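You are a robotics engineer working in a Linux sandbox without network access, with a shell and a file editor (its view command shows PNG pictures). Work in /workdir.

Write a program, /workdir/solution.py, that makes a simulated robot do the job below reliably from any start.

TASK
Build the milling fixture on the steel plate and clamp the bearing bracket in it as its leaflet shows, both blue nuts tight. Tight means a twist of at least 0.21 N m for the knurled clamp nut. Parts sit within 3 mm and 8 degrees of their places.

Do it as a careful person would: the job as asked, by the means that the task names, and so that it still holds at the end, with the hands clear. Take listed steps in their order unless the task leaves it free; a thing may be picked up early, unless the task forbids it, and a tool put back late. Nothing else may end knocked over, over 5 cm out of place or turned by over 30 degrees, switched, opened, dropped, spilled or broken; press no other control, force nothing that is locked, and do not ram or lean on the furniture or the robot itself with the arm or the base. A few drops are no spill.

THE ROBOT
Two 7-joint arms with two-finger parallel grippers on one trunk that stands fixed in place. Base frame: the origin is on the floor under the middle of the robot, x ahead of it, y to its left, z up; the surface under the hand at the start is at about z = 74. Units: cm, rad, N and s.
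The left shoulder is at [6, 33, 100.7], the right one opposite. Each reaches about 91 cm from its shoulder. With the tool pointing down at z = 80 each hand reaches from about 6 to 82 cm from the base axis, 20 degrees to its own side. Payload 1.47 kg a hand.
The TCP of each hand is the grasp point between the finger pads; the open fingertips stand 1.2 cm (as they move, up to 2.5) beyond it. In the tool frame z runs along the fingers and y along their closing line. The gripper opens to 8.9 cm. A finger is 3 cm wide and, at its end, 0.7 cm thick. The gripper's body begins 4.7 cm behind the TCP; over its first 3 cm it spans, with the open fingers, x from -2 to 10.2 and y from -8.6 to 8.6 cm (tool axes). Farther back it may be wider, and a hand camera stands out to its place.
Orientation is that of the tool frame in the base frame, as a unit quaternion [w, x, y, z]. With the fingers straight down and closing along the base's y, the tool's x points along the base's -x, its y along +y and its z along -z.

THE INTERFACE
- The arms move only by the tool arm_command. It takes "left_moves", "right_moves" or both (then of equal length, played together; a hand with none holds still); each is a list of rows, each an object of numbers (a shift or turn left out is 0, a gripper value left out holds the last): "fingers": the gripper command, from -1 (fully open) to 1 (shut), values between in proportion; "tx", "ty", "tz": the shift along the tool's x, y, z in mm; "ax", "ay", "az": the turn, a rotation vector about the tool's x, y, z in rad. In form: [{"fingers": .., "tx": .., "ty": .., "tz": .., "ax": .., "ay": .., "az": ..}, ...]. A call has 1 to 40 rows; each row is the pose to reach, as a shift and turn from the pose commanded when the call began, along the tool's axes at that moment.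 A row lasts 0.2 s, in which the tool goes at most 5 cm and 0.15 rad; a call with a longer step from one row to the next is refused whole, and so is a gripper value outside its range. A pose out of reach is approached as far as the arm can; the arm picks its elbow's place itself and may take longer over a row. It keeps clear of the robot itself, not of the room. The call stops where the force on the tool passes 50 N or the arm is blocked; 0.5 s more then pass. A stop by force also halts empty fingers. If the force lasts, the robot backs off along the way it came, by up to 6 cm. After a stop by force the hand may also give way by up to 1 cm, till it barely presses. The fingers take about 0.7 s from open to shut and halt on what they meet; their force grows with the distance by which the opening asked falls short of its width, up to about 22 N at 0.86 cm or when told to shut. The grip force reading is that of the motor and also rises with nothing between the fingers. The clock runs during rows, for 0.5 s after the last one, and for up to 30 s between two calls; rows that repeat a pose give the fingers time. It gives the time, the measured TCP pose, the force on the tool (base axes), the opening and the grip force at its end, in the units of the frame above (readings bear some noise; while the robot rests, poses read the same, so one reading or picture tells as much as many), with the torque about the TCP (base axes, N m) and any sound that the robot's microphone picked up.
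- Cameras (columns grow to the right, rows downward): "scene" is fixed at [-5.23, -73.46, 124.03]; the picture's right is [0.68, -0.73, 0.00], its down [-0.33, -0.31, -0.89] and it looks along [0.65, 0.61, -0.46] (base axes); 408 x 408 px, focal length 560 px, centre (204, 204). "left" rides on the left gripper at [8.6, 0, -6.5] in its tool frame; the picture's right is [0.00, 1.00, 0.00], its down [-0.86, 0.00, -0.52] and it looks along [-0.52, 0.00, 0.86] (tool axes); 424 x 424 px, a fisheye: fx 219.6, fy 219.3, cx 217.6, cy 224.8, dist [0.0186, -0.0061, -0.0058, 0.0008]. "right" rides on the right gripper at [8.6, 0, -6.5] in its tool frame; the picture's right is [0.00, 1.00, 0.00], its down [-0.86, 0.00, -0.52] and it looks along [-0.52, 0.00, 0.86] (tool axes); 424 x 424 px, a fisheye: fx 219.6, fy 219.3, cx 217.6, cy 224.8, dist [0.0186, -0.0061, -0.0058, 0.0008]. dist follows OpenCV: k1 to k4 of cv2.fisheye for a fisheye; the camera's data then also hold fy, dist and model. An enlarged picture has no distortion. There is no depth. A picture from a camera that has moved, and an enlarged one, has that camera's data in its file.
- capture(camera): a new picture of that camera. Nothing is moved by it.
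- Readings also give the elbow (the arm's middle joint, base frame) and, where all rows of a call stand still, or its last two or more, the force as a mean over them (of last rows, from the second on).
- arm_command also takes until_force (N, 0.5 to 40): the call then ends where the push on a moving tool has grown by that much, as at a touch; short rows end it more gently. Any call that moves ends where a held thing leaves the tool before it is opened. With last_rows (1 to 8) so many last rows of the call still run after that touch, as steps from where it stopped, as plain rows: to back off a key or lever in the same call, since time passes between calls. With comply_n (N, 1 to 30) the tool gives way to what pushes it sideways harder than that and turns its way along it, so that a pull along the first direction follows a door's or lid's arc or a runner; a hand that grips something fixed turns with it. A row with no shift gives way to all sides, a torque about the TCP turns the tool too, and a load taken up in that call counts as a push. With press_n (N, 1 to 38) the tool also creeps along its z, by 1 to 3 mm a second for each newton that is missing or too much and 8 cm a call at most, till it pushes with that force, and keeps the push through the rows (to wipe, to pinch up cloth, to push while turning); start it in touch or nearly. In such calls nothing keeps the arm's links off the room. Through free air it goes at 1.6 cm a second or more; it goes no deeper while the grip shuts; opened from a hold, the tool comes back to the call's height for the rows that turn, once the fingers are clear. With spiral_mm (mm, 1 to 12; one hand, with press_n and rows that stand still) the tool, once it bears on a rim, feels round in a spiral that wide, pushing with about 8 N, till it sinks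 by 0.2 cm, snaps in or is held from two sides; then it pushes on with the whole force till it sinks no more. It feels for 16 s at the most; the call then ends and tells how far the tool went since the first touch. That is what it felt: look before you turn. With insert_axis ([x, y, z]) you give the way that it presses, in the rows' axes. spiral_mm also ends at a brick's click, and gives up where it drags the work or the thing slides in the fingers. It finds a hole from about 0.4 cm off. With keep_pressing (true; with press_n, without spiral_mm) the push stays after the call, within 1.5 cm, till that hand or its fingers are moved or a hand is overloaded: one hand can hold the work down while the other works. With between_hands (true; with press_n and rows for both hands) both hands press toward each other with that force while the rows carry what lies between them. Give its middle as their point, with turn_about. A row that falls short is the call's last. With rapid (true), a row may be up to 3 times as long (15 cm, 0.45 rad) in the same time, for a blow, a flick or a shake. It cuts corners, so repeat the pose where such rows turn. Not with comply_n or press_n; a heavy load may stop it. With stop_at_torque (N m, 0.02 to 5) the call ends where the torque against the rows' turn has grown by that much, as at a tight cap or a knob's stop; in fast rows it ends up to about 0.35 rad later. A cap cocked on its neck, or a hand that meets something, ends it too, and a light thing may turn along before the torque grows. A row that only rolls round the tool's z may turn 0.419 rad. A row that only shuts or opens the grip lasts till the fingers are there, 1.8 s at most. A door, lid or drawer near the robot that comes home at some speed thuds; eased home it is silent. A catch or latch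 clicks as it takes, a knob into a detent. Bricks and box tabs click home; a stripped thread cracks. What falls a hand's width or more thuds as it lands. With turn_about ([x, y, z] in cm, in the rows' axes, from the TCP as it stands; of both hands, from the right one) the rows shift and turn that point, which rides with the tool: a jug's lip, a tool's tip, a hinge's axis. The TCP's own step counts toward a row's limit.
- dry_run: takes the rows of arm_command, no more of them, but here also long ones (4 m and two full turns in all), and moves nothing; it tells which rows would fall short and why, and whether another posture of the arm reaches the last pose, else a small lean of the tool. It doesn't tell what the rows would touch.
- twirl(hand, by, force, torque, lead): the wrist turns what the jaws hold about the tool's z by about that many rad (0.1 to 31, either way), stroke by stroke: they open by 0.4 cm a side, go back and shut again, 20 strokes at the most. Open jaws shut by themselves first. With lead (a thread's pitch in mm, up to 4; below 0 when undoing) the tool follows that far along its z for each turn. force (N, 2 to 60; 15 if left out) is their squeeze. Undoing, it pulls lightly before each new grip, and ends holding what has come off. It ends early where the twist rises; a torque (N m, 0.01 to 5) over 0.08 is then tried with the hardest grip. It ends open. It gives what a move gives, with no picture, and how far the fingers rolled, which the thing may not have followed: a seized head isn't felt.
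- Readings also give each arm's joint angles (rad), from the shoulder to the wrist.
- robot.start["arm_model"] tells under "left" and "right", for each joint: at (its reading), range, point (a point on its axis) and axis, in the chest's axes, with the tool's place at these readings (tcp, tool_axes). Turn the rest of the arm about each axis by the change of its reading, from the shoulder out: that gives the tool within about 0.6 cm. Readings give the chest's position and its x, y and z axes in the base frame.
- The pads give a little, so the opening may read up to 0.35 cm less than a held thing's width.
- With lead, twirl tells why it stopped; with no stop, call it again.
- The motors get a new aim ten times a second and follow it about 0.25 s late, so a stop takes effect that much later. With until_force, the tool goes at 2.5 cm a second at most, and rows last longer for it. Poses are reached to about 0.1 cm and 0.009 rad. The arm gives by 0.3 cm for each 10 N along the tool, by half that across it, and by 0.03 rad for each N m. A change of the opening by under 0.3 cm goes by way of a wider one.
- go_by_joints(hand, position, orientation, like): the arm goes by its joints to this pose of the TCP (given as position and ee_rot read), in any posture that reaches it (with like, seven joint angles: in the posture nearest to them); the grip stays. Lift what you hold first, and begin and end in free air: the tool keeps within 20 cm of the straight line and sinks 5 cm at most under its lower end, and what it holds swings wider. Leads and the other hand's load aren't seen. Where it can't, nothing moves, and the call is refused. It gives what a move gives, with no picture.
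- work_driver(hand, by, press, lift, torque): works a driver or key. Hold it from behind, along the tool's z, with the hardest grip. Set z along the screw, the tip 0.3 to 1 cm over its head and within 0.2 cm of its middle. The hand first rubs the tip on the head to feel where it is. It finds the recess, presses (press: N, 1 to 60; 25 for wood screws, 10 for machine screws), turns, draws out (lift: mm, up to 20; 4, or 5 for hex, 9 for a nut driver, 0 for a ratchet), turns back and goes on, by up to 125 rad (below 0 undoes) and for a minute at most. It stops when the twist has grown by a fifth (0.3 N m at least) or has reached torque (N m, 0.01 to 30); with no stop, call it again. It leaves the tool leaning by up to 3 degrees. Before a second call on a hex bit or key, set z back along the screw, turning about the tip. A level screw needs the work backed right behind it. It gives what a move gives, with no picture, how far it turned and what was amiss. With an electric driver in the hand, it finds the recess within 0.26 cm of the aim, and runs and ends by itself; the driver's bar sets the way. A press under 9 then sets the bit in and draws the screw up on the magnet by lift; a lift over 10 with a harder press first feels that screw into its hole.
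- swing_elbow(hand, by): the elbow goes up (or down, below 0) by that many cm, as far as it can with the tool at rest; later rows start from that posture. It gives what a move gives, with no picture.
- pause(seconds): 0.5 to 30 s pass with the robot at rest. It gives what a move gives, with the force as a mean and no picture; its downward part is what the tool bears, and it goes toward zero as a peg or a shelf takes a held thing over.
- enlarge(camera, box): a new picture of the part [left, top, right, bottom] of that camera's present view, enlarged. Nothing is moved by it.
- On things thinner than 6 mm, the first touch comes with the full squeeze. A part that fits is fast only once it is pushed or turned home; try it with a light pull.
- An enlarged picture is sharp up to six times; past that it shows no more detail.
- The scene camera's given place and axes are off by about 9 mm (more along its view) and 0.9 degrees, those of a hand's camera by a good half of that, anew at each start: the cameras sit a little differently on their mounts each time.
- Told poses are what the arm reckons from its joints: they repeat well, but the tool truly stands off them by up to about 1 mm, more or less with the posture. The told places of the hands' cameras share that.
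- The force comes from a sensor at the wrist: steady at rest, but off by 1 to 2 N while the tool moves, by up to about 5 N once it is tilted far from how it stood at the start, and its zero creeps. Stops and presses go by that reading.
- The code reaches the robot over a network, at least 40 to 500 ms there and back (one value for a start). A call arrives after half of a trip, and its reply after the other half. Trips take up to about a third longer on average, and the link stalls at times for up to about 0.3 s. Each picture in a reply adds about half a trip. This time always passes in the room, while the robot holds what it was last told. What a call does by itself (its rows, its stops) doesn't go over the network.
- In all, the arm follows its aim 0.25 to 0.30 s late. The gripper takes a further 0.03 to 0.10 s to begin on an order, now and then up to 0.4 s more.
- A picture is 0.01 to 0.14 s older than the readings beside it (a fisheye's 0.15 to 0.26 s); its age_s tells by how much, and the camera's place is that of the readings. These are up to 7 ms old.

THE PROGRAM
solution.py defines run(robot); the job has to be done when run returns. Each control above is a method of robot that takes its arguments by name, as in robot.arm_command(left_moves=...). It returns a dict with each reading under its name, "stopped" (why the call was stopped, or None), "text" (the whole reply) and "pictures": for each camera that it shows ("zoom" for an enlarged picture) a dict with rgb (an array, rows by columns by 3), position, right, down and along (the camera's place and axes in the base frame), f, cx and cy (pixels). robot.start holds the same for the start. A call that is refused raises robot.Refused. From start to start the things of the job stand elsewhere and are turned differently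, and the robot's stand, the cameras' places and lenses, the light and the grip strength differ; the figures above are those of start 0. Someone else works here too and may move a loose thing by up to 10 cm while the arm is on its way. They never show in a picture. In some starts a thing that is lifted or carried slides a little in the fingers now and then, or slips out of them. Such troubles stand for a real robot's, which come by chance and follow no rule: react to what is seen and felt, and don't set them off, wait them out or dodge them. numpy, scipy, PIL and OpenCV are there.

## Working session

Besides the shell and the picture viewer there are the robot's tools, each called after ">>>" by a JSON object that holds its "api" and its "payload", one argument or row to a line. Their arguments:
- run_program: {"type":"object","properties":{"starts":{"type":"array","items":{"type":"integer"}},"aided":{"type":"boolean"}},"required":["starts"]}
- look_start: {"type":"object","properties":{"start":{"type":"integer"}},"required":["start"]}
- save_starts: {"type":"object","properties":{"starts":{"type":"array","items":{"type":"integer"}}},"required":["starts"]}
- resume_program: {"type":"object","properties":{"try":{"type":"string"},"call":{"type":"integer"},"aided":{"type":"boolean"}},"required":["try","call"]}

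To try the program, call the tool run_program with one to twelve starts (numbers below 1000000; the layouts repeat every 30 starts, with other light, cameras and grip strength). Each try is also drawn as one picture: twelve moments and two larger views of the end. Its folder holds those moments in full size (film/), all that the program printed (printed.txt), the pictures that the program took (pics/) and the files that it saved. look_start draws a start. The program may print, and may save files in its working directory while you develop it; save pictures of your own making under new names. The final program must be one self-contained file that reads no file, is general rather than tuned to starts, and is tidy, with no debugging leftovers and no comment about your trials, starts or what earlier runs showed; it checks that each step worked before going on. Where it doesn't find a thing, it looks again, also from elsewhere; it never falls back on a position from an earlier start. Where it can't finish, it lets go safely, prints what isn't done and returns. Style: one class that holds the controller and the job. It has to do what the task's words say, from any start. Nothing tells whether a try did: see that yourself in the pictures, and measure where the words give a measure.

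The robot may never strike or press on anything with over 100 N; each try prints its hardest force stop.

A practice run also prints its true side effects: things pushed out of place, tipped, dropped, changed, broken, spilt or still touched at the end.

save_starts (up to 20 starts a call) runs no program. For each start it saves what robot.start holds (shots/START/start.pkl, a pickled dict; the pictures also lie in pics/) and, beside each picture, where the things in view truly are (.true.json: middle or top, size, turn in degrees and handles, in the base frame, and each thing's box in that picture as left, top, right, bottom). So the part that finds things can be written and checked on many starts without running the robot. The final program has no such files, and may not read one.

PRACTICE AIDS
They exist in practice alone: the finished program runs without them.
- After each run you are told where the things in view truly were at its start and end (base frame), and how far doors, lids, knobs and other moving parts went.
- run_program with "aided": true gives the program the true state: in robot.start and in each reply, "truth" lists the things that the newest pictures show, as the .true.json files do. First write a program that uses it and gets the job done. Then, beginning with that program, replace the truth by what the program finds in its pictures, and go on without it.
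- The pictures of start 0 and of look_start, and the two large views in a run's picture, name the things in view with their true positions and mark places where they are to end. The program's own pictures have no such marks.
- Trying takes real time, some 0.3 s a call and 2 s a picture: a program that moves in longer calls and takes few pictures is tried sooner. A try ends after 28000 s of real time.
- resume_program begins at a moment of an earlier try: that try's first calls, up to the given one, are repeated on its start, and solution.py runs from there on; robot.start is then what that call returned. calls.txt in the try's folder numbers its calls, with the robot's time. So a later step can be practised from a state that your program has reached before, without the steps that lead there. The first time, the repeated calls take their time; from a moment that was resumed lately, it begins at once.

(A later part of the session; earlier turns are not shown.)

>>> {"api": "run_program", "payload": {
  "starts": [120,130,133,135,138,141,143,147,148,149,126,142],
  "aided": true
}}

```text
start 120: the program ran to its end; ended at 1369 s after 853 calls; force stops 0; side effects: none; picture: runs/014_start120/film.png
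truly, at the start (base frame, cm): rest pad middle [51.7, 5.2, 76.1], turned -72.0 degrees; rest pad middle [44.3, 10.4, 76.1], turned -47.0 degrees; rest pad middle [60.3, 26.5, 75.3], turned 18.0 degrees; locating pin middle [75.6, 11.8, 74.7], turned -90.0 degrees; locating pin middle [49.3, 0.7, 76.9], turned -32.0 degrees; heel post middle [72.2, 27.4, 76.2], turned -82.0 degrees; heel post middle [39.1, 2.5, 76.2], turned -123.0 degrees; bearing bracket middle [42.7, -39.3, 76.5], turned -170.0 degrees; clamping strap middle [40.7, -26.1, 75.1], turned -81.0 degrees; thick washer middle [55.0, -26.0, 75.9], turned -90.0 degrees; clamping strap middle [60.6, -37.9, 75.4], turned -170.0 degrees; thick washer middle [55.0, -31.5, 75.9], turned -90.0 degrees; knurled clamp nut middle [49.3, -23.3, 75.7], turned 111.0 degrees; knurled clamp nut middle [43.8, -10.9, 75.7], turned 163.0 degrees; fixture kit board middle [57.0, -8.0, 75.2], turned -90.0 degrees; fixture plate middle [62.0, -8.0, 78.3], turned -90.0 degrees
truly, at the end (base frame, cm): rest pad middle [60.5, -3.9, 76.9], turned -87.0 degrees; rest pad middle [63.9, -3.9, 76.9], turned -112.0 degrees; rest pad middle [62.1, -11.9, 76.9], turned -22.0 degrees; locating pin middle [60.3, -6.7, 77.8], turned -79.0 degrees; locating pin middle [64.0, -9.1, 77.7], turned -53.0 degrees; heel post middle [62.1, -18.5, 77.8], turned -158.0 degrees; heel post middle [62.2, 2.7, 77.8], turned -138.0 degrees; bearing bracket middle [62.1, -7.9, 79.9], turned -88.0 degrees; clamping strap middle [62.2, -15.7, 79.8], turned -90.0 degrees; thick washer middle [62.2, -15.3, 80.7], turned -107.0 degrees; clamping strap middle [62.1, -0.1, 79.8], turned 89.0 degrees; thick washer middle [62.1, -0.5, 80.7], turned -61.0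 degrees; knurled clamp nut middle [62.1, -15.3, 81.9], turned 98.0 degrees; knurled clamp nut middle [62.1, -0.5, 81.9], turned 180.0 degrees; fixed jaw middle [66.0, 49.2, 75.1], turned 92.0 degrees; sliding jaw middle [66.0, 42.8, 75.1], turned 92.0 degrees
Twist measured on the nuts (N m): 0.42, 0.33.
placed 14 cpu 257 events 1

start 130: the program ran to its end; ended at 1385 s after 719 calls; force stops 0; side effects: none; picture: runs/014_start130/film.png
truly, at the start (base frame, cm): rest pad middle [81.6, -11.6, 76.1], turned 88.0 degrees; rest pad middle [53.7, -8.9, 76.1], turned 119.0 degrees; rest pad middle [52.5, 13.4, 76.1], turned -178.0 degrees; locating pin middle [70.8, 2.2, 75.6], turned -7.0 degrees; locating pin middle [58.7, 7.0, 76.9], turned -16.0 degrees; heel post middle [58.7, 17.7, 77.0], turned -174.0 degrees; heel post middle [57.2, -12.0, 77.0], turned -92.0 degrees; bearing bracket middle [57.6, -0.7, 76.5], turned 169.0 degrees; clamping strap middle [62.6, -43.1, 75.4], turned 86.0 degrees; thick washer middle [65.0, -31.0, 75.9], turned -90.0 degrees; clamping strap middle [79.7, -36.6, 75.4], turned 58.0 degrees; thick washer middle [65.0, -36.5, 75.9], turned -90.0 degrees; knurled clamp nut middle [56.4, -20.8, 75.7], turned -139.0 degrees; knurled clamp nut middle [74.3, -48.4, 75.3], turned 140.0 degrees; fixture kit board middle [67.0, -13.0, 75.2], turned -90.0 degrees
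truly, at the end (base frame, cm): rest pad middle [72.1, -17.0, 76.9], turned 128.0 degrees; rest pad middle [73.8, -9.0, 76.9], turned 69.0 degrees; rest pad middle [70.4, -9.0, 76.9], turned 157.0 degrees; locating pin middle [70.3, -11.8, 77.7], turned 78.0 degrees; locating pin middle [73.9, -14.2, 77.7], turned -31.0 degrees; heel post middle [72.0, -23.5, 77.8], turned -169.0 degrees; heel post middle [72.1, -2.4, 77.7], turned -42.0 degrees; bearing bracket middle [72.1, -13.0, 79.9], turned 90.0 degrees; clamping strap middle [72.1, -20.6, 79.8], turned -90.0 degrees; thick washer middle [72.1, -5.5, 80.7], turned -66.0 degrees; clamping strap middle [72.1, -5.3, 79.8], turned 90.0 degrees; thick washer middle [72.0, -20.4, 80.7], turned -76.0 degrees; knurled clamp nut middle [72.1, -5.6, 81.9], turned -128.0 degrees; knurled clamp nut middle [72.0, -20.4, 81.9], turned -116.0 degrees; fixed jaw middle [76.0, 44.2, 75.1], turned 92.0 degrees; sliding jaw middle [76.0, 37.8, 75.1], turned 92.0 degrees
Twist measured on the nuts (N m): 0.32, 0.40.
placed 14 cpu 171 events 1

start 133: the program ran to its end; ended at 4430 s after 2809 calls; force stops 0; side effects: none; picture: runs/014_start133/film.png
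truly, at the start (base frame, cm): rest pad middle [49.9, 32.2, 75.3], turned 51.0 degrees; rest pad middle [49.9, 4.1, 76.1], turned 94.0 degrees; rest pad middle [62.7, 33.4, 75.3], turned -18.0 degrees; locating pin middle [73.3, 20.5, 76.9], turned -105.0 degrees; locating pin middle [80.3, 21.3, 74.7], turned 90.0 degrees; heel post middle [73.1, 17.1, 77.0], turned 81.0 degrees; heel post middle [57.1, 31.9, 75.2], turned -9.0 degrees; bearing bracket middle [50.0, 17.2, 76.5], turned 102.0 degrees; clamping strap middle [65.4, -22.3, 75.4], turned 116.0 degrees; thick washer middle [60.0, -21.0, 75.9], turned -90.0 degrees; clamping strap middle [68.3, -34.1, 75.4], turned -64.0 degrees; thick washer middle [60.0, -26.5, 75.9], turned -90.0 degrees; knurled clamp nut middle [51.8, -9.4, 75.7], turned -76.0 degrees; knurled clamp nut middle [56.3, -4.2, 75.7], turned 77.0 degrees; fixture kit board middle [62.0, -3.0, 75.2], turned -90.0 degrees; fixture plate middle [67.0, -3.0, 78.3], turned -90.0 degrees
truly, at the end (base frame, cm): rest pad middle [68.7, 1.0, 76.9], turned 31.0 degrees; rest pad middle [65.3, 1.0, 76.9], turned 144.0 degrees; rest pad middle [67.0, -7.0, 76.9], turned 2.0 degrees; locating pin middle [68.8, -4.2, 77.7], turned -65.0 degrees; locating pin middle [80.3, 21.3, 74.7], turned 90.0 degrees; heel post middle [73.1, 17.1, 77.0], turned 80.0 degrees; heel post middle [57.0, 31.9, 75.2], turned -5.0 degrees; bearing bracket middle [50.0, 17.2, 76.5], turned 102.0 degrees; clamping strap middle [65.5, -22.3, 75.4], turned 115.0 degrees; thick washer middle [60.0, -21.0, 75.9], turned -90.0 degrees; clamping strap middle [68.3, -34.1, 75.4], turned -64.0 degrees; thick washer middle [60.0, -26.5, 75.9], turned -90.0 degrees; knurled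 clamp nut middle [51.8, -9.4, 75.7], turned -76.0 degrees; knurled clamp nut middle [56.3, -4.2, 75.7], turned 77.0 degrees; fixed jaw middle [71.0, 54.2, 75.1], turned 92.0 degrees; sliding jaw middle [71.0, 47.8, 75.1], turned 92.0 degrees
Stopping: a locating pin could not be put in its place.
Not done: 1 x locating pin not in place.
Not done: 2 x heel post not in place.
Not done: 1 x bearing bracket not in place.
Not done: 2 x clamping strap not in place.
Not done: 2 x thick washer not in place.
Not done: 2 x clamp nut not in place.
Twist measured on the nuts (N m): none.
Not done: not both nuts are tight.
placed 4 cpu 894 events 15

start 135: the program ran to its end; ended at 1622 s after 811 calls; force stops 0; side effects: none; picture: runs/014_start135/film.png
truly, at the start (base frame, cm): rest pad middle [48.8, 21.9, 76.1], turned 158.0 degrees; rest pad middle [60.5, 37.9, 75.3], turned 139.0 degrees; rest pad middle [39.6, 0.6, 74.9], turned -104.0 degrees; locating pin middle [69.3, 28.2, 76.9], turned -103.0 degrees; locating pin middle [75.0, 18.7, 74.7], turned 82.0 degrees; heel post middle [48.1, 38.1, 76.2], turned 30.0 degrees; heel post middle [66.3, 36.9, 76.2], turned -11.0 degrees; bearing bracket middle [43.9, 11.3, 76.5], turned -21.0 degrees; clamping strap middle [69.8, -31.3, 75.4], turned -5.0 degrees; thick washer middle [55.0, -16.0, 75.9], turned -90.0 degrees; clamping strap middle [41.9, -12.6, 75.4], turned -127.0 degrees; thick washer middle [55.0, -21.5, 75.9], turned -90.0 degrees; knurled clamp nut middle [44.1, -28.6, 75.7], turned -127.0 degrees; knurled clamp nut middle [51.2, -28.2, 75.7], turned -173.0 degrees; fixture kit board middle [57.0, 2.0, 75.2], turned -90.0 degrees; fixture plate middle [62.0, 2.0,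 78.3], turned -90.0 degrees
truly, at the end (base frame, cm): rest pad middle [60.3, 5.9, 76.9], turned 163.0 degrees; rest pad middle [63.7, 5.9, 76.9], turned 114.0 degrees; rest pad middle [62.0, -2.1, 76.9], turned -165.0 degrees; locating pin middle [63.8, 0.7, 77.7], turned -133.0 degrees; locating pin middle [60.2, 3.1, 77.7], turned 32.0 degrees; heel post middle [62.0, -8.7, 77.8], turned -39.0 degrees; heel post middle [62.0, 12.6, 77.8], turned -75.0 degrees; bearing bracket middle [62.0, 1.9, 79.9], turned -89.0 degrees; clamping strap middle [62.0, 9.8, 79.8], turned 90.0 degrees; thick washer middle [57.8, -10.1, 77.9], turned 48.0 degrees; clamping strap middle [62.0, -5.8, 79.8], turned -90.0 degrees; thick washer middle [62.0, 9.4, 80.7], turned -61.0 degrees; knurled clamp nut middle [44.1, -28.6, 75.7], turned -127.0 degrees; knurled clamp nut middle [51.2, -28.2, 75.7], turned -173.0 degrees; fixed jaw middle [66.0, 59.2, 75.1], turned 92.0 degrees; sliding jaw middle [66.0, 52.8, 75.1], turned 92.0 degrees
Could not put it back: the arm cannot bring the thick washer there.
Could not put it back: the arm cannot bring the thick washer there.
Could not put it back: the arm cannot bring the thick washer there.
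Could not put it back: the arm cannot bring the thick washer there.
Could not put it back: the arm cannot bring the thick washer there.
Could not put it back: the arm cannot bring the thick washer there.
Could not put it back: the arm cannot bring the thick washer there.
Could not put it back: the arm cannot bring the thick washer there.
Could not put it back: the arm cannot bring the thick washer there.
Could not put it back: the arm cannot bring the thick washer there.
Could not put it back: the arm cannot bring the thick washer there.
Could not put it back: the arm cannot bring the thick washer there.
Could not put it back: the arm cannot bring the thick washer there.
Could not put it back: the arm cannot bring the thick washer there.
Stopping: a thick washer could not be put in its place.
Not done: 1 x thick washer not in place.
Not done: 2 x clamp nut not in place.
Twist measured on the nuts (N m): none.
Not done: not both nuts are tight.
placed 11 cpu 477 events 154

start 138: the program ran to its end; ended at 1170 s after 675 calls; force stops 0; side effects: none; picture: runs/014_start138/film.png
truly, at the start (base frame, cm): rest pad middle [38.2, 16.9, 75.3], turned -169.0 degrees; rest pad middle [66.0, 37.4, 75.3], turned -119.0 degrees; rest pad middle [71.7, 14.0, 76.1], turned 59.0 degrees; locating pin middle [58.0, 38.6, 76.1], turned 104.0 degrees; locating pin middle [39.1, 9.1, 76.1], turned -106.0 degrees; heel post middle [66.4, 41.2, 76.2], turned 162.0 degrees; heel post middle [51.3, 6.3, 77.0], turned -135.0 degrees; bearing bracket middle [43.3, 31.1, 76.5], turned -106.0 degrees; clamping strap middle [39.4, -1.9, 74.6], turned -77.0 degrees; thick washer middle [55.0, -16.0, 75.9], turned -90.0 degrees; clamping strap middle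 [66.2, -32.1, 75.3], turned 156.0 degrees; thick washer middle [55.0, -21.5, 75.9], turned -90.0 degrees; knurled clamp nut middle [48.5, -12.2, 75.7], turned -114.0 degrees; knurled clamp nut middle [42.9, -21.8, 75.7], turned -115.0 degrees; fixture kit board middle [57.0, 2.0, 75.2], turned -90.0 degrees; fixture plate middle [62.0, 2.0, 78.3], turned -90.0 degrees
truly, at the end (base frame, cm): rest pad middle [62.0, -2.0, 76.9], turned -164.0 degrees; rest pad middle [63.8, 5.9, 76.9], turned 171.0 degrees; rest pad middle [60.3, 5.9, 76.9], turned 64.0 degrees; locating pin middle [60.3, 3.1, 77.7], turned 12.0 degrees; locating pin middle [63.9, 0.7, 77.7], turned -117.0 degrees; heel post middle [62.0, -8.6, 77.7], turned 72.0 degrees; heel post middle [62.0, 12.6, 77.8], turned -164.0 degrees; bearing bracket middle [62.1, 1.9, 79.9], turned -90.0 degrees; clamping strap middle [62.1, -5.8, 79.8], turned -90.0 degrees; thick washer middle [62.1, 9.3, 80.7], turned -84.0 degrees; clamping strap middle [62.0, 9.7, 79.8], turned 90.0 degrees; thick washer middle [62.0, -5.5, 80.7], turned -59.0 degrees; knurled clamp nut middle [62.0, -5.5, 81.9], turned -112.0 degrees; knurled clamp nut middle [62.0, 9.3, 81.9], turned -102.0 degrees; fixed jaw middle [66.0, 59.2, 75.1], turned 92.0 degrees; sliding jaw middle [66.0, 52.8, 75.1], turned 92.0 degrees
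Twist measured on the nuts (N m): 0.31, 0.41.
placed 14 cpu 234 events 0

start 141: the program ran to its end; ended at 1462 s after 906 calls; force stops 0; side effects: none; picture: runs/014_start141/film.png
truly, at the start (base frame, cm): rest pad middle [74.0, 22.6, 76.1], turned -28.0 degrees; rest pad middle [61.5, 28.5, 76.1], turned 78.0 degrees; rest pad middle [63.8, 44.9, 75.3], turned -36.0 degrees; locating pin middle [59.3, 24.0, 76.9], turned 28.0 degrees; locating pin middle [55.6, 18.5, 76.1], turned 53.0 degrees; heel post middle [85.4, 26.3, 77.0], turned -29.0 degrees; heel post middle [74.3, 45.1, 76.2], turned -125.0 degrees; bearing bracket middle [58.1, 3.3, 76.5], turned 38.0 degrees; clamping strap middle [74.1, -20.4, 75.4], turned -96.0 degrees; thick washer middle [70.0, -11.0, 75.9], turned -90.0 degrees; clamping strap middle [58.8, -8.9, 75.4], turned -102.0 degrees; thick washer middle [70.0, -16.5, 75.9], turned -90.0 degrees; knurled clamp nut middle [69.1, -21.9, 75.7], turned -150.0 degrees; knurled clamp nut middle [61.7, 16.3, 75.7], turned -71.0 degrees
truly, at the end (base frame, cm): rest pad middle [75.4, 11.0, 76.9], turned -93.0 degrees; rest pad middle [78.7, 10.9, 76.9], turned 52.0 degrees; rest pad middle [77.1, 3.0, 76.9], turned -161.0 degrees; locating pin middle [75.3, 8.2, 77.7], turned 47.0 degrees; locating pin middle [78.9, 5.8, 77.7], turned 50.0 degrees; heel post middle [77.0, -3.7, 77.8], turned -12.0 degrees; heel post middle [77.1, 17.5, 77.8], turned 170.0 degrees; bearing bracket middle [77.1, 7.0, 79.9], turned 90.0 degrees; clamping strap middle [77.0, -0.9, 79.8], turned -89.0 degrees; thick washer middle [77.1, 14.3, 80.7], turned -74.0 degrees; clamping strap middle [77.1, 14.6, 79.8],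 turned 90.0 degrees; thick washer middle [77.0, -0.4, 80.7], turned -77.0 degrees; knurled clamp nut middle [77.0, -0.5, 81.9], turned -113.0 degrees; knurled clamp nut middle [77.1, 14.3, 81.9], turned -47.0 degrees; sliding jaw middle [81.0, 57.8, 75.1], turned 92.0 degrees; fixed jaw middle [81.0, 64.2, 75.1], turned 92.0 degrees
Twist measured on the nuts (N m): 0.31, 0.32.
placed 14 cpu 195 events 1

start 143: the program ran to its end; ended at 1420 s after 723 calls; force stops 0; side effects: none; picture: runs/014_start143/film.png
truly, at the start (base frame, cm): rest pad middle [70.8, 31.6, 76.1], turned 52.0 degrees; rest pad middle [43.8, 7.8, 76.1], turned -106.0 degrees; rest pad middle [43.7, 34.3, 76.1], turned -89.0 degrees; locating pin middle [73.6, 11.6, 76.1], turned 102.0 degrees; locating pin middle [62.0, 36.8, 76.1], turned 83.0 degrees; heel post middle [68.6, 18.2, 77.0], turned 74.0 degrees; heel post middle [47.5, 31.7, 75.8], turned 90.0 degrees; bearing bracket middle [46.8, 15.0, 76.5], turned -162.0 degrees; clamping strap middle [54.5, -29.8, 75.4], turned 54.0 degrees; thick washer middle [55.0, -16.0, 75.9], turned -90.0 degrees; clamping strap middle [68.7, -23.7, 75.4], turned 4.0 degrees; thick washer middle [55.0, -21.5, 75.9], turned -90.0 degrees; knurled clamp nut middle [48.5, 0.8, 75.7], turned 115.0 degrees; knurled clamp nut middle [42.8, -25.5, 75.7], turned -95.0 degrees; fixture plate middle [62.0, 2.0, 78.3], turned -90.0 degrees; fixture kit board middle [57.0, 2.0, 75.2], turned -90.0 degrees
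truly, at the end (base frame, cm): rest pad middle [62.1, -2.0, 76.9], turned -152.0 degrees; rest pad middle [60.4, 6.0, 76.9], turned -178.0 degrees; rest pad middle [63.8, 6.0, 76.9], turned -114.0 degrees; locating pin middle [60.3, 3.2, 77.7], turned 33.0 degrees; locating pin middle [63.9, 0.8, 77.7], turned 54.0 degrees; heel post middle [62.1, 12.6, 77.8], turned 24.0 degrees; heel post middle [62.1, -8.6, 77.8], turned -11.0 degrees; bearing bracket middle [62.1, 2.0, 79.9], turned 90.0 degrees; clamping strap middle [62.1, -5.8, 79.8], turned -90.0 degrees; thick washer middle [62.0, -5.4, 80.7], turned -80.0 degrees; clamping strap middle [62.1, 9.8, 79.8], turned 90.0 degrees; thick washer middle [62.1, 9.4, 80.7], turned -59.0 degrees; knurled clamp nut middle [62.1, 9.4, 81.9], turned 98.0 degrees; knurled clamp nut middle [62.0, -5.4, 81.9], turned -65.0 degrees; fixed jaw middle [66.0, 59.2, 75.1], turned 92.0 degrees; sliding jaw middle [66.0, 52.8, 75.1], turned 92.0 degrees
Twist measured on the nuts (N m): 0.36, 0.33.
placed 14 cpu 300 events 1

start 147: the program ran to its end; ended at 1528 s after 750 calls; force stops 0; side effects: none; picture: runs/014_start147/film.png
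truly, at the start (base frame, cm): rest pad middle [56.9, 17.1, 76.1], turned -112.0 degrees; rest pad middle [62.2, 22.7, 76.1], turned 64.0 degrees; rest pad middle [53.9, 30.0, 76.1], turned -68.0 degrees; locating pin middle [53.3, 34.3, 76.9], turned -4.0 degrees; locating pin middle [67.5, 45.1, 74.8], turned 18.0 degrees; heel post middle [74.4, 43.0, 76.2], turned -30.0 degrees; heel post middle [52.4, 37.8, 75.8], turned -90.0 degrees; bearing bracket middle [50.0, 14.9, 76.5], turned -92.0 degrees; clamping strap middle [50.1, 3.7, 75.4], turned 12.0 degrees; thick washer middle [60.0, -11.0, 75.9], turned -90.0 degrees; clamping strap middle [45.4, -13.1, 75.1], turned 127.0 degrees; thick washer middle [60.0, -16.5, 75.9], turned -90.0 degrees; knurled clamp nut middle [79.4, 2.2, 75.4], turned -88.0 degrees; knurled clamp nut middle [53.2, -3.8, 75.7], turned -111.0 degrees; fixture plate middle [67.0, 7.0, 78.3], turned -90.0 degrees; fixture kit board middle [62.0, 7.0, 75.2], turned -90.0 degrees
truly, at the end (base frame, cm): rest pad middle [68.6, 11.0, 76.9], turned -119.0 degrees; rest pad middle [66.9, 3.0, 76.9], turned 99.0 degrees; rest pad middle [65.2, 11.0, 76.9], turned -63.0 degrees; locating pin middle [68.7, 5.8, 77.7], turned -18.0 degrees; locating pin middle [65.1, 8.2, 77.7], turned -67.0 degrees; heel post middle [66.9, 17.6, 77.7], turned -105.0 degrees; heel post middle [66.9, -3.6, 77.8], turned 79.0 degrees; bearing bracket middle [66.9, 7.0, 79.9], turned -90.0 degrees; clamping strap middle [67.0, 14.7, 79.8], turned 90.0 degrees; thick washer middle [66.9, 14.3, 80.7], turned -61.0 degrees; clamping strap middle [67.0, -0.8, 79.8], turned -90.0 degrees; thick washer middle [66.9, -0.4, 80.7], turned -85.0 degrees; knurled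 clamp nut middle [66.9, -0.4, 81.9], turned 172.0 degrees; knurled clamp nut middle [66.9, 14.4, 81.9], turned -66.0 degrees; sliding jaw middle [71.0, 57.8, 75.1], turned 92.0 degrees; fixed jaw middle [71.0, 64.2, 75.1], turned 92.0 degrees
Twist measured on the nuts (N m): 0.30, 0.31.
placed 14 cpu 200 events 1

start 148: the program ran to its end; ended at 2237 s after 1397 calls; force stops 0; side effects: none; picture: runs/014_start148/film.png
truly, at the start (base frame, cm): rest pad middle [57.7, 26.8, 75.3], turned 140.0 degrees; rest pad middle [48.5, 10.4, 76.1], turned -150.0 degrees; rest pad middle [48.9, 0.3, 76.1], turned 86.0 degrees; locating pin middle [70.9, 31.1, 76.1], turned 162.0 degrees; locating pin middle [80.6, 18.9, 74.7], turned -93.0 degrees; heel post middle [52.4, 10.8, 77.0], turned -22.0 degrees; heel post middle [50.4, 5.0, 77.0], turned -69.0 degrees; bearing bracket middle [53.5, -8.0, 76.5], turned -86.0 degrees; clamping strap middle [72.3, -26.0, 75.4], turned 36.0 degrees; thick washer middle [60.0, -26.0, 75.9], turned -90.0 degrees; clamping strap middle [49.3, -19.9, 75.4], turned -90.0 degrees; thick washer middle [60.0, -31.5, 75.9], turned -90.0 degrees; knurled clamp nut middle [45.8, -7.6, 75.0], turned 8.0 degrees; knurled clamp nut middle [72.5, -40.7, 75.7], turned -7.0 degrees; fixture kit board middle [62.0, -8.0, 75.2], turned -90.0 degrees; fixture plate middle [67.0, -8.0, 78.3], turned -90.0 degrees
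truly, at the end (base frame, cm): rest pad middle [66.9, -12.1, 76.9], turned 105.0 degrees; rest pad middle [68.7, -4.1, 76.9], turned 145.0 degrees; rest pad middle [65.2, -4.1, 76.9], turned 61.0 degrees; locating pin middle [68.7, -9.3, 77.7], turned 126.0 degrees; locating pin middle [65.1, -6.8, 77.8], turned -57.0 degrees; heel post middle [67.0, 2.5, 77.8], turned 35.0 degrees; heel post middle [66.9, -18.7, 77.8], turned -49.0 degrees; bearing bracket middle [66.9, -8.0, 79.9], turned -91.0 degrees; clamping strap middle [67.0, -0.3, 79.8], turned 90.0 degrees; thick washer middle [66.8, -15.5, 80.7], turned -74.0 degrees; clamping strap middle [66.9, -15.8, 79.8], turned -89.0 degrees; thick washer middle [67.0, -0.7, 80.7], turned -54.0 degrees; knurled clamp nut middle [66.9, -15.5, 81.9], turned 2.0 degrees; knurled clamp nut middle [66.9, -0.7, 81.9], turned 33.0 degrees; fixed jaw middle [71.0, 49.2, 75.1], turned 92.0 degrees; sliding jaw middle [71.0, 42.8, 75.1], turned 92.0 degrees
Twist measured on the nuts (N m): 0.41, 0.44.
placed 14 cpu 391 events 7

start 149: the program ran to its end; ended at 2217 s after 1412 calls; force stops 0; side effects: none; picture: runs/014_start149/film.png
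truly, at the start (base frame, cm): rest pad middle [41.5, 7.3, 75.3], turned 57.0 degrees; rest pad middle [48.5, -22.1, 76.1], turned -92.0 degrees; rest pad middle [42.4, -20.6, 76.1], turned 15.0 degrees; locating pin middle [44.6, -1.2, 76.9], turned 5.0 degrees; locating pin middle [69.5, 14.1, 75.5], turned -90.0 degrees; heel post middle [64.4, 2.6, 77.0], turned 145.0 degrees; heel post middle [75.3, 10.5, 75.0], turned -91.0 degrees; bearing bracket middle [48.5, -13.0, 76.5], turned -86.0 degrees; clamping strap middle [64.8, -32.0, 75.4], turned 0.0 degrees; thick washer middle [55.0, -31.0, 75.9], turned -90.0 degrees; clamping strap middle [61.8, -38.9, 75.4], turned 101.0 degrees; thick washer middle [55.0, -36.5, 75.9], turned -90.0 degrees; knurled clamp nut middle [44.8, -27.1, 75.7], turned 167.0 degrees; knurled clamp nut middle [48.3, -42.9, 75.7], turned -5.0 degrees; fixture kit board middle [57.0, -13.0, 75.2], turned -90.0 degrees; fixture plate middle [62.0, -13.0, 78.3], turned -90.0 degrees
truly, at the end (base frame, cm): rest pad middle [61.9, -17.0, 76.9], turned 142.0 degrees; rest pad middle [63.6, -9.0, 76.9], turned -126.0 degrees; rest pad middle [60.3, -9.0, 76.9], turned 99.0 degrees; locating pin middle [63.7, -14.2, 77.7], turned -19.0 degrees; locating pin middle [60.1, -11.8, 77.7], turned -13.0 degrees; heel post middle [62.0, -2.4, 77.8], turned 145.0 degrees; heel post middle [61.9, -23.6, 77.8], turned -82.0 degrees; bearing bracket middle [61.9, -13.1, 79.9], turned -90.0 degrees; clamping strap middle [62.0, -5.2, 79.8], turned 90.0 degrees; thick washer middle [62.0, -5.7, 80.7], turned -66.0 degrees; clamping strap middle [61.9, -20.7, 79.8], turned -90.0 degrees; thick washer middle [61.9, -20.4, 80.7], turned -76.0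 degrees; knurled clamp nut middle [61.9, -20.4, 81.9], turned -178.0 degrees; knurled clamp nut middle [61.9, -5.6, 81.9], turned 42.0 degrees; fixed jaw middle [66.0, 44.2, 75.1], turned 92.0 degrees; sliding jaw middle [66.0, 37.8, 75.1], turned 92.0 degrees
Twist measured on the nuts (N m): 0.30, 0.31.
placed 14 cpu 420 events 4

start 126: the program ran to its end; ended at 1622 s after 917 calls; force stops 0; side effects: none; picture: runs/014_start126/film.png
truly, at the start (base frame, cm): rest pad middle [49.6, 23.4, 74.9], turned -103.0 degrees; rest pad middle [74.4, 45.7, 75.3], turned 108.0 degrees; rest pad middle [55.7, 32.4, 76.1], turned -113.0 degrees; locating pin middle [62.9, 18.1, 76.9], turned 20.0 degrees; locating pin middle [68.7, 45.8, 76.1], turned 80.0 degrees; heel post middle [79.8, 28.5, 75.8], turned -90.0 degrees; heel post middle [68.5, 41.7, 76.2], turned 3.0 degrees; bearing bracket middle [54.7, 10.6, 76.5], turned 4.0 degrees; clamping strap middle [69.0, -24.5, 75.4], turned 39.0 degrees; thick washer middle [65.0, -11.0, 75.9], turned -90.0 degrees; clamping strap middle [77.3, -21.7, 75.4], turned -53.0 degrees; thick washer middle [65.0, -16.5, 75.9], turned -90.0 degrees; knurled clamp nut middle [51.1, -23.2, 75.0], turned 143.0 degrees; knurled clamp nut middle [61.7, -24.7, 75.7], turned 166.0 degrees; fixture plate middle [72.0, 7.0, 78.3], turned -90.0 degrees; fixture kit board middle [67.0, 7.0, 75.2], turned -90.0 degrees
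truly, at the end (base frame, cm): rest pad middle [71.9, 3.0, 76.9], turned 55.0 degrees; rest pad middle [73.6, 11.0, 76.9], turned 74.0 degrees; rest pad middle [70.2, 11.0, 76.9], turned -18.0 degrees; locating pin middle [73.7, 5.8, 77.7], turned 10.0 degrees; locating pin middle [70.1, 8.2, 77.7], turned -21.0 degrees; heel post middle [71.9, -3.6, 77.8], turned -56.0 degrees; heel post middle [71.9, 17.6, 77.8], turned -71.0 degrees; bearing bracket middle [72.0, 7.0, 79.9], turned 89.0 degrees; clamping strap middle [72.0, 14.7, 79.8], turned 91.0 degrees; thick washer middle [71.9, 14.4, 80.7], turned -59.0 degrees; clamping strap middle [71.9, -0.8, 79.8], turned -90.0 degrees; thick washer middle [71.8, -0.4, 80.7], turned -76.0 degrees; knurled clamp nut middle [71.9, 14.4, 81.9], turned 134.0 degrees; knurled clamp nut middle [71.9, -0.4, 81.9], turned -177.0 degrees; sliding jaw middle [76.0, 57.8, 75.1], turned 92.0 degrees; fixed jaw middle [76.0, 64.2, 75.1], turned 92.0 degrees
Twist measured on the nuts (N m): 0.35, 0.37.
placed 14 cpu 259 events 4

start 142: the program ran to its end; ended at 1628 s after 762 calls; force stops 0; side effects: none; picture: runs/014_start142/film.png
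truly, at the start (base frame, cm): rest pad middle [51.5, 30.6, 76.1], turned 167.0 degrees; rest pad middle [73.8, 19.5, 75.3], turned -46.0 degrees; rest pad middle [45.3, 27.4, 76.1], turned 126.0 degrees; locating pin middle [69.1, 35.4, 76.1], turned -107.0 degrees; locating pin middle [65.0, 31.9, 76.1], turned -19.0 degrees; heel post middle [56.9, 36.3, 76.2], turned 52.0 degrees; heel post middle [62.4, 35.7, 76.2], turned -91.0 degrees; bearing bracket middle [47.7, 6.4, 76.5], turned 19.0 degrees; clamping strap middle [46.0, -23.2, 75.4], turned -24.0 degrees; thick washer middle [55.0, -21.0, 75.9], turned -90.0 degrees; clamping strap middle [69.4, -33.4, 75.4], turned -38.0 degrees; thick washer middle [55.0, -26.5, 75.9], turned -90.0 degrees; knurled clamp nut middle [39.6, -12.1, 74.9], turned 70.0 degrees; knurled clamp nut middle [57.4, -38.3, 75.3], turned -19.0 degrees; fixture kit board middle [57.0, -3.0, 75.2], turned -90.0 degrees; fixture plate middle [62.0, -3.0, 78.3], turned -90.0 degrees
truly, at the end (base frame, cm): rest pad middle [60.2, 0.9, 76.9], turned -83.0 degrees; rest pad middle [61.9, -7.1, 76.9], turned -167.0 degrees; rest pad middle [63.6, 0.9, 76.9], turned 111.0 degrees; locating pin middle [60.1, -1.9, 77.8], turned 164.0 degrees; locating pin middle [63.7, -4.3, 77.7], turned -34.0 degrees; heel post middle [61.9, -13.7, 77.8], turned -27.0 degrees; heel post middle [61.9, 7.5, 77.8], turned -156.0 degrees; bearing bracket middle [62.0, -3.0, 79.9], turned 90.0 degrees; clamping strap middle [61.9, -10.9, 79.8], turned -89.0 degrees; thick washer middle [61.9, 4.2, 80.7], turned -75.0 degrees; clamping strap middle [61.9, 4.7, 79.8], turned 90.0 degrees; thick washer middle [61.8, -10.5, 80.7], turned -80.0 degrees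; knurled clamp nut middle [61.9, 4.3, 81.9], turned 96.0 degrees; knurled clamp nut middle [61.9, -10.5, 81.9], turned 79.0 degrees; fixed jaw middle [66.0, 54.2, 75.1], turned 92.0 degrees; sliding jaw middle [66.0, 47.8, 75.1], turned 92.0 degrees
Twist measured on the nuts (N m): 0.38, 0.31.
placed 14 cpu 207 events 3
```

```bash
cd /workdir && cp -r dev/src dev/src_v3 && for d in runs/014_start*; do echo "== $d"; grep -E '!!' $d/log.txt | cut -c1-190 | head -9; done
```

```text
== runs/014_start120
[ 830 c512] !! pick strap[ 40.72 -26.09  75.02] T25 right cost 3.7 w7.9 tool [ 40.2  -26.19  76.32   0.16   0.44   0.01] rest [49.   -0.16 75.39] T0 RAISED the fingers missed the clamping st
== runs/014_start126
[ 263 c166] !! pick pad[55.58 32.5  76.1 ] T0 left cost 1.0 w1.8 tool [55.79 32.51 78.87  0.01  0.17 -0.  ] rest - RAISED the rest pad is not as it was
[ 847 c486] !! carry [72.09 -0.83 79.72] T0 3.6 0.0 RAISED the arm cannot bring the clamping strap there
[ 891 c506] !! carry [72.09 -0.83 79.72] T0 3.6 0.0 RAISED the arm cannot bring the clamping strap there
[ 929 c523] !! reach_for strap[59.13  0.85 75.4 ] T0 left cost 2.4 w2.4 tool [59.13  0.61 77.8  -1.57 -0.35 -0.  ] rest - RAISED the arm cannot take the clamping strap that way
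== runs/014_start130
[ 649 c346] !! carry [72.08 -5.13 79.72] T0 3.6 0.0 RAISED the arm cannot bring the clamping strap there
== runs/014_start133
[ 364 c200] !! carry [68.66  1.12 76.9 ] T0 2.0 0.0 RAISED the rest pad slipped out of the fingers
[ 889 c510] !! plan pin [-1.2  -1.8   0.95] T0 RAISED no locating pin was found that a hand can take
[1156 c682] !! plan pin [-1.2  -1.8   0.95] T0 RAISED no locating pin was found that a hand can take
[1421 c854] !! plan pin [-1.2  -1.8   0.95] T0 RAISED no locating pin was found that a hand can take
[1680 c1019] !! pick pin[80.44 21.36 74.75] T90 left cost 5.4 w1.5 tool [79.72 21.35 76.87  0.    0.17  0.  ] rest [53.94  2.96 75.55] T90 RAISED the locating pin is not as it was
[1994 c1228] !! plan pin [-1.2  -1.8   0.95] T0 RAISED no locating pin was found that a hand can take
[2260 c1401] !! plan pin [-1.2  -1.8   0.95] T0 RAISED no locating pin was found that a hand can take
[2533 c1577] !! plan pin [-1.2  -1.8   0.95] T0 RAISED no locating pin was found that a hand can take
[2813 c1757] !! plan pin [-1.2  -1.8   0.95] T0 RAISED no locating pin was found that a hand can take
== runs/014_start135
[ 896 c451] !! insert [7.4  0.   3.82] T0 RAISED the thick washer did not go home
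[ 896 c451] !! carry [49.02 -0.18 75.09] T0 1.5 RAISED the arm cannot bring the thick washer there
[ 896 c451] !! carry [ 54.93 -15.94  75.64] T30 1.5 RAISED the arm cannot bring the thick washer there
[ 896 c451] !! carry [49.02 -0.18 75.87] T90 1.5 RAISED the arm cannot bring the thick washer there
[ 896 c451] !! carry [49.02 -0.18 75.87] T90 1.5 RAISED the arm cannot bring the thick washer there
[ 896 c451] !! carry [49.02 -0.18 75.87] T90 1.5 RAISED the arm cannot bring the thick washer there
[ 896 c451] !! carry [49.02 -0.18 75.87] T90 1.5 RAISED the arm cannot bring the thick washer there
[ 896 c451] !! carry [49.02 -0.18 75.87] T90 1.5 RAISED the arm cannot bring the thick washer there
[ 896 c451] !! carry [49.02 -0.18 75.87] T90 1.5 RAISED the arm cannot bring the thick washer there
== runs/014_start138
== runs/014_start141
[ 599 c356] !! reach_for strap[58.81 -9.02 75.39] T0 left cost 2.7 w2.4 tool [58.73 -9.42 77.7  -1.79 -0.17 -0.  ] rest - RAISED the arm cannot take the clamping strap that way
== runs/014_start142
[ 383 c185] !! carry [60.14  1.   76.9 ] T0 2.0 0.0 RAISED the rest pad slipped out of the fingers
[ 522 c246] !! carry [46.84 -3.   76.1 ] T0 1.5 0.0 RAISED the rest pad slipped out of the fingers
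[ 733 c345] !! carry [63.64 -4.2  77.75] T0 2.0 0.0 RAISED the hand was stopped on its way
== runs/014_start143
[ 348 c183] !! pick pad[44.07  7.71 76.1 ] T0 left cost 0.8 w1.8 tool [44.07  7.71 78.8  -0.52 -0.   -0.  ] rest - RAISED the rest pad is not as it was
== runs/014_start147
[1023 c509] !! carry [67.1  -0.45 81.82] T0 1.8 1.55 RAISED the clamp nut slipped out of the fingers
== runs/014_start148
[ 683 c443] !! plan pin [-1.2  -1.8   0.95] T0 RAISED no locating pin was found that a hand can take
[ 921 c616] !! plan pin [-1.2  -1.8   0.95] T0 RAISED no locating pin was found that a hand can take
[1169 c791] !! plan pin [-1.2  -1.8   0.95] T0 RAISED no locating pin was found that a hand can take
[1239 c839] !! pick pin[80.68 18.96 74.75] T91 left cost 6.3 w1.5 tool [79.98 19.   76.87 -0.06  0.16 -0.  ] rest [55.95  2.02 75.55] T90 RAISED the locating pin is not as it was
[1266 c855] !! pick pin[80.69 18.96 74.75] T91 left cost 6.4 w1.5 tool [79.99 19.01 76.87 -0.06  0.16 -0.  ] rest [55.95  2.02 75.55] T90 RAISED the locating pin is not as it was
[1291 c871] !! pick pin[80.71 18.95 74.75] T90 left cost 6.3 w1.5 tool [79.99 18.99 76.87 -0.06  0.17 -0.  ] rest [55.95  2.02 75.55] T90 RAISED the locating pin is not as it was
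[1355 c911] !! reach_for pin[55.88  2.09 75.56] T89 left cost 3.8 w1.0 tool [54.49  0.7  77.76  0.79  0.69 -0.  ] rest - RAISED the arm cannot take the locating pin that way
== runs/014_start149
[ 367 c217] !! pick pad[41.35  6.96 75.3 ] T0 right cost 0.8 w1.8 tool [41.5   7.19 77.99  0.78 -0.    0.  ] rest - RAISED the fingers missed the rest pad
[ 887 c538] !! plan post [10.6   0.    0.95] T0 RAISED no heel post was found that a hand can take
[1099 c691] !! plan post [10.6   0.    0.95] T0 RAISED no heel post was found that a hand can take
[1307 c844] !! plan post [10.6   0.    0.95] T0 RAISED no heel post was found that a hand can take
```

```bash
cd /workdir && awk -F'[][ ]+' '$2>=820 && $2<=897' runs/014_start135/log.txt | cut -c1-260 | head -60; ls runs/014_start135/ | head -5
```

```text
[ 822 c428] carry [62.08 -5.42 81.11] T0 1.9 0.0 => [62.08 -5.42 81.11] T0 course [61.83 -5.38 84.83  0.45  0.29 -0.  ] cpu0.2
[ 822 c429]    shows#75 check_hold washer [61.99 -5.47 83.03] T0 0.71   err [0.19 0.03 0.33] trueT5
[ 822 c429]    shows#76 check_hold washer [62.04 -5.45 83.11] T0 0.73   err [0.24 0.05 0.41] trueT5
[ 822 c429] check_hold => 0.05 grip [-0.35  0.14  1.76] axis [ 0.29  0.01 -0.96] w 2.16 cpu0.3
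[ 822 c430] plate_as_seen => [61.9   1.91 76.83] T0 shift [-0.1  -0.07  0.04] rot [-0.    0.02  0.01] cpu0.4
[ 822 c430] aim [61.99 -5.49 81.15] T0 => [61.77 -5.44 82.93] T163 course [61.77 -5.44 82.93  0.45  0.29 -0.01] cpu0.0
[ 825 c432]      arm_command {'until_force': 6} -> [61.87 -5.4  83.25] F [ 3.   1.9 -0.4] M [ 0.09 -0.03 -0.01] w 2.16 g 27.4 | stopped in row 16 (right hand): the force on the tool changed by as mu
[ 830 c433]      arm_command {'press_n': 9, 'spiral_mm': 4, 'insert_axis': [-0.29471393482626473, -0.006400563249565956, 0.9555640896398884]} -> [61.92 -5.31 83.22] F [2.6 1.3 4.5] M [ 0.   -0.01  0.  ] w 2.16 g 28.6 | None
[ 830 c433]    ODD {'the right tool went since the first touch': [0.05, 0.06, -0.03]}
[ 847 c433] feel_in =>   cpu0.1
[ 854 c437] carry [62.08 -5.42 81.11] T0 1.9 0.0 => [62.08 -5.42 81.11] T0 course [61.85 -5.55 84.77  1.15  0.29 -0.  ] cpu0.2
[ 854 c438]    shows#77 check_hold washer [61.79 -5.51 82.61] T0 0.71   err [0.09 0.19 0.31] trueT5
[ 854 c438]    shows#78 check_hold washer [61.8  -5.5  82.65] T0 0.71   err [0.1  0.2  0.35] trueT5
[ 854 c438] check_hold => 0.06 grip [-0.31  0.07  1.75] axis [ 0.28  0.01 -0.96] w 2.16 cpu0.3
[ 854 c439] plate_as_seen => [61.93  1.95 76.82] T0 shift [-0.07 -0.03  0.02] rot [-0.08 -0.02 -0.05] cpu0.4
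[ 854 c439] aim [62.01 -5.45 81.14] T0 => [61.86 -5.6  82.91] T164 course [61.86 -5.6  82.91  1.15  0.29 -0.01] cpu0.0
[ 856 c441]      arm_command {'until_force': 6} -> [61.75 -5.64 84.38] F [0.4 0.2 0.4] M [ 0.01  0.02 -0.01] w 2.16 g 28.1 | stopped in row 5 (right hand): the force on the tool changed by as muc
[ 858 c442]      arm_command {'press_n': 9, 'spiral_mm': 4, 'insert_axis': [-0.28777515035470214, -0.013996110525079153, 0.957595724577182]} -> [61.9  -5.3  83.19] F [ 0.3 -0.1  0.9] M [ 0.    0.04 -0.01] w 2.13 g 27.6 | stopped in row 3 (right hand): it sank 
[ 858 c442]    ODD {'the right tool went since the first touch': [0.14, 0.36, -1.16]}
[ 864 c442] feel_in =>   cpu0.0
[ 870 c445] carry [62.08 -5.42 81.11] T0 1.9 0.0 => [62.08 -5.42 81.11] T0 course [61.88 -5.44 84.78  0.45  0.29 -0.01] cpu0.2
[ 870 c446]    shows#79 check_hold washer [62.17 -5.43 83.04] T0 0.73   err [0.17 0.07 0.44] trueT4
[ 870 c446]    shows#80 check_hold washer [62.18 -5.43 83.07] T0 0.73   err [0.18 0.07 0.47] trueT4
[ 870 c446] check_hold => 0.03 grip [-0.29  0.1   1.73] axis [ 0.28  0.01 -0.96] w 2.13 cpu0.3
[ 870 c447] plate_as_seen => [61.89  1.9  76.83] T0 shift [-0.1  -0.08  0.04] rot [0.   0.02 0.03] cpu0.4
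[ 870 c447] aim [61.98 -5.5  81.15] T0 => [61.74 -5.49 82.9 ] T164 course [61.74 -5.49 82.9   0.45  0.29 -0.01] cpu0.0
[ 872 c449]      arm_command {'until_force': 6} -> [61.89 -5.42 83.24] F [2.9 0.9 0.8] M [0.04 0.02 0.  ] w 2.13 g 27.5 | stopped in row 15 (right hand): the force on the tool changed by as mu
[ 876 c450]      arm_command {'press_n': 9, 'spiral_mm': 4, 'insert_axis': [-0.2913153056603321, -0.004166845783717905, 0.9566180168093439]} -> [61.97 -5.4  83.19] F [-4.5  3.3 12.4] M [-0.04  0.22  0.01] w 2.13 g 27.9 | None
[ 876 c450]    ODD {'the right tool went since the first touch': [0.1, 0.01, -0.04]}
[ 894 c450] feel_in =>   cpu0.1
[ 896 c451] !! insert [7.4  0.   3.82] T0 RAISED the thick washer did not go home
[ 896 c451] !! carry [49.02 -0.18 75.09] T0 1.5 RAISED the arm cannot bring the thick washer there
[ 896 c451] !! carry [ 54.93 -15.94  75.64] T30 1.5 RAISED the arm cannot bring the thick washer there
[ 896 c451] !! carry [49.02 -0.18 75.87] T90 1.5 RAISED the arm cannot bring the thick washer there
[ 896 c451] !! carry [49.02 -0.18 75.87] T90 1.5 RAISED the arm cannot bring the thick washer there
[ 896 c451] !! carry [49.02 -0.18 75.87] T90 1.5 RAISED the arm cannot bring the thick washer there
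[ 896 c451] !! carry [49.02 -0.18 75.87] T90 1.5 RAISED the arm cannot bring the thick washer there
[ 896 c451] !! carry [49.02 -0.18 75.87] T90 1.5 RAISED the arm cannot bring the thick washer there
[ 896 c451] !! carry [49.02 -0.18 75.87] T90 1.5 RAISED the arm cannot bring the thick washer there
[ 896 c451] !! carry [49.02 -0.18 75.87] T90 1.5 RAISED the arm cannot bring the thick washer there
[ 896 c451] !! carry [49.02 -0.18 75.87] T90 1.5 RAISED the arm cannot bring the thick washer there
[ 896 c451] plan washer [7.4  0.   3.82] T0 => washer[62.17 -5.43 83.04] T0 right cost 1.0 w2.1 tool [62.16 -5.44 84.98  0.45  0.   -0.  ] rest -  cpu2.9
calls.txt
cases.pkl
film
film.png
joints.txt
```

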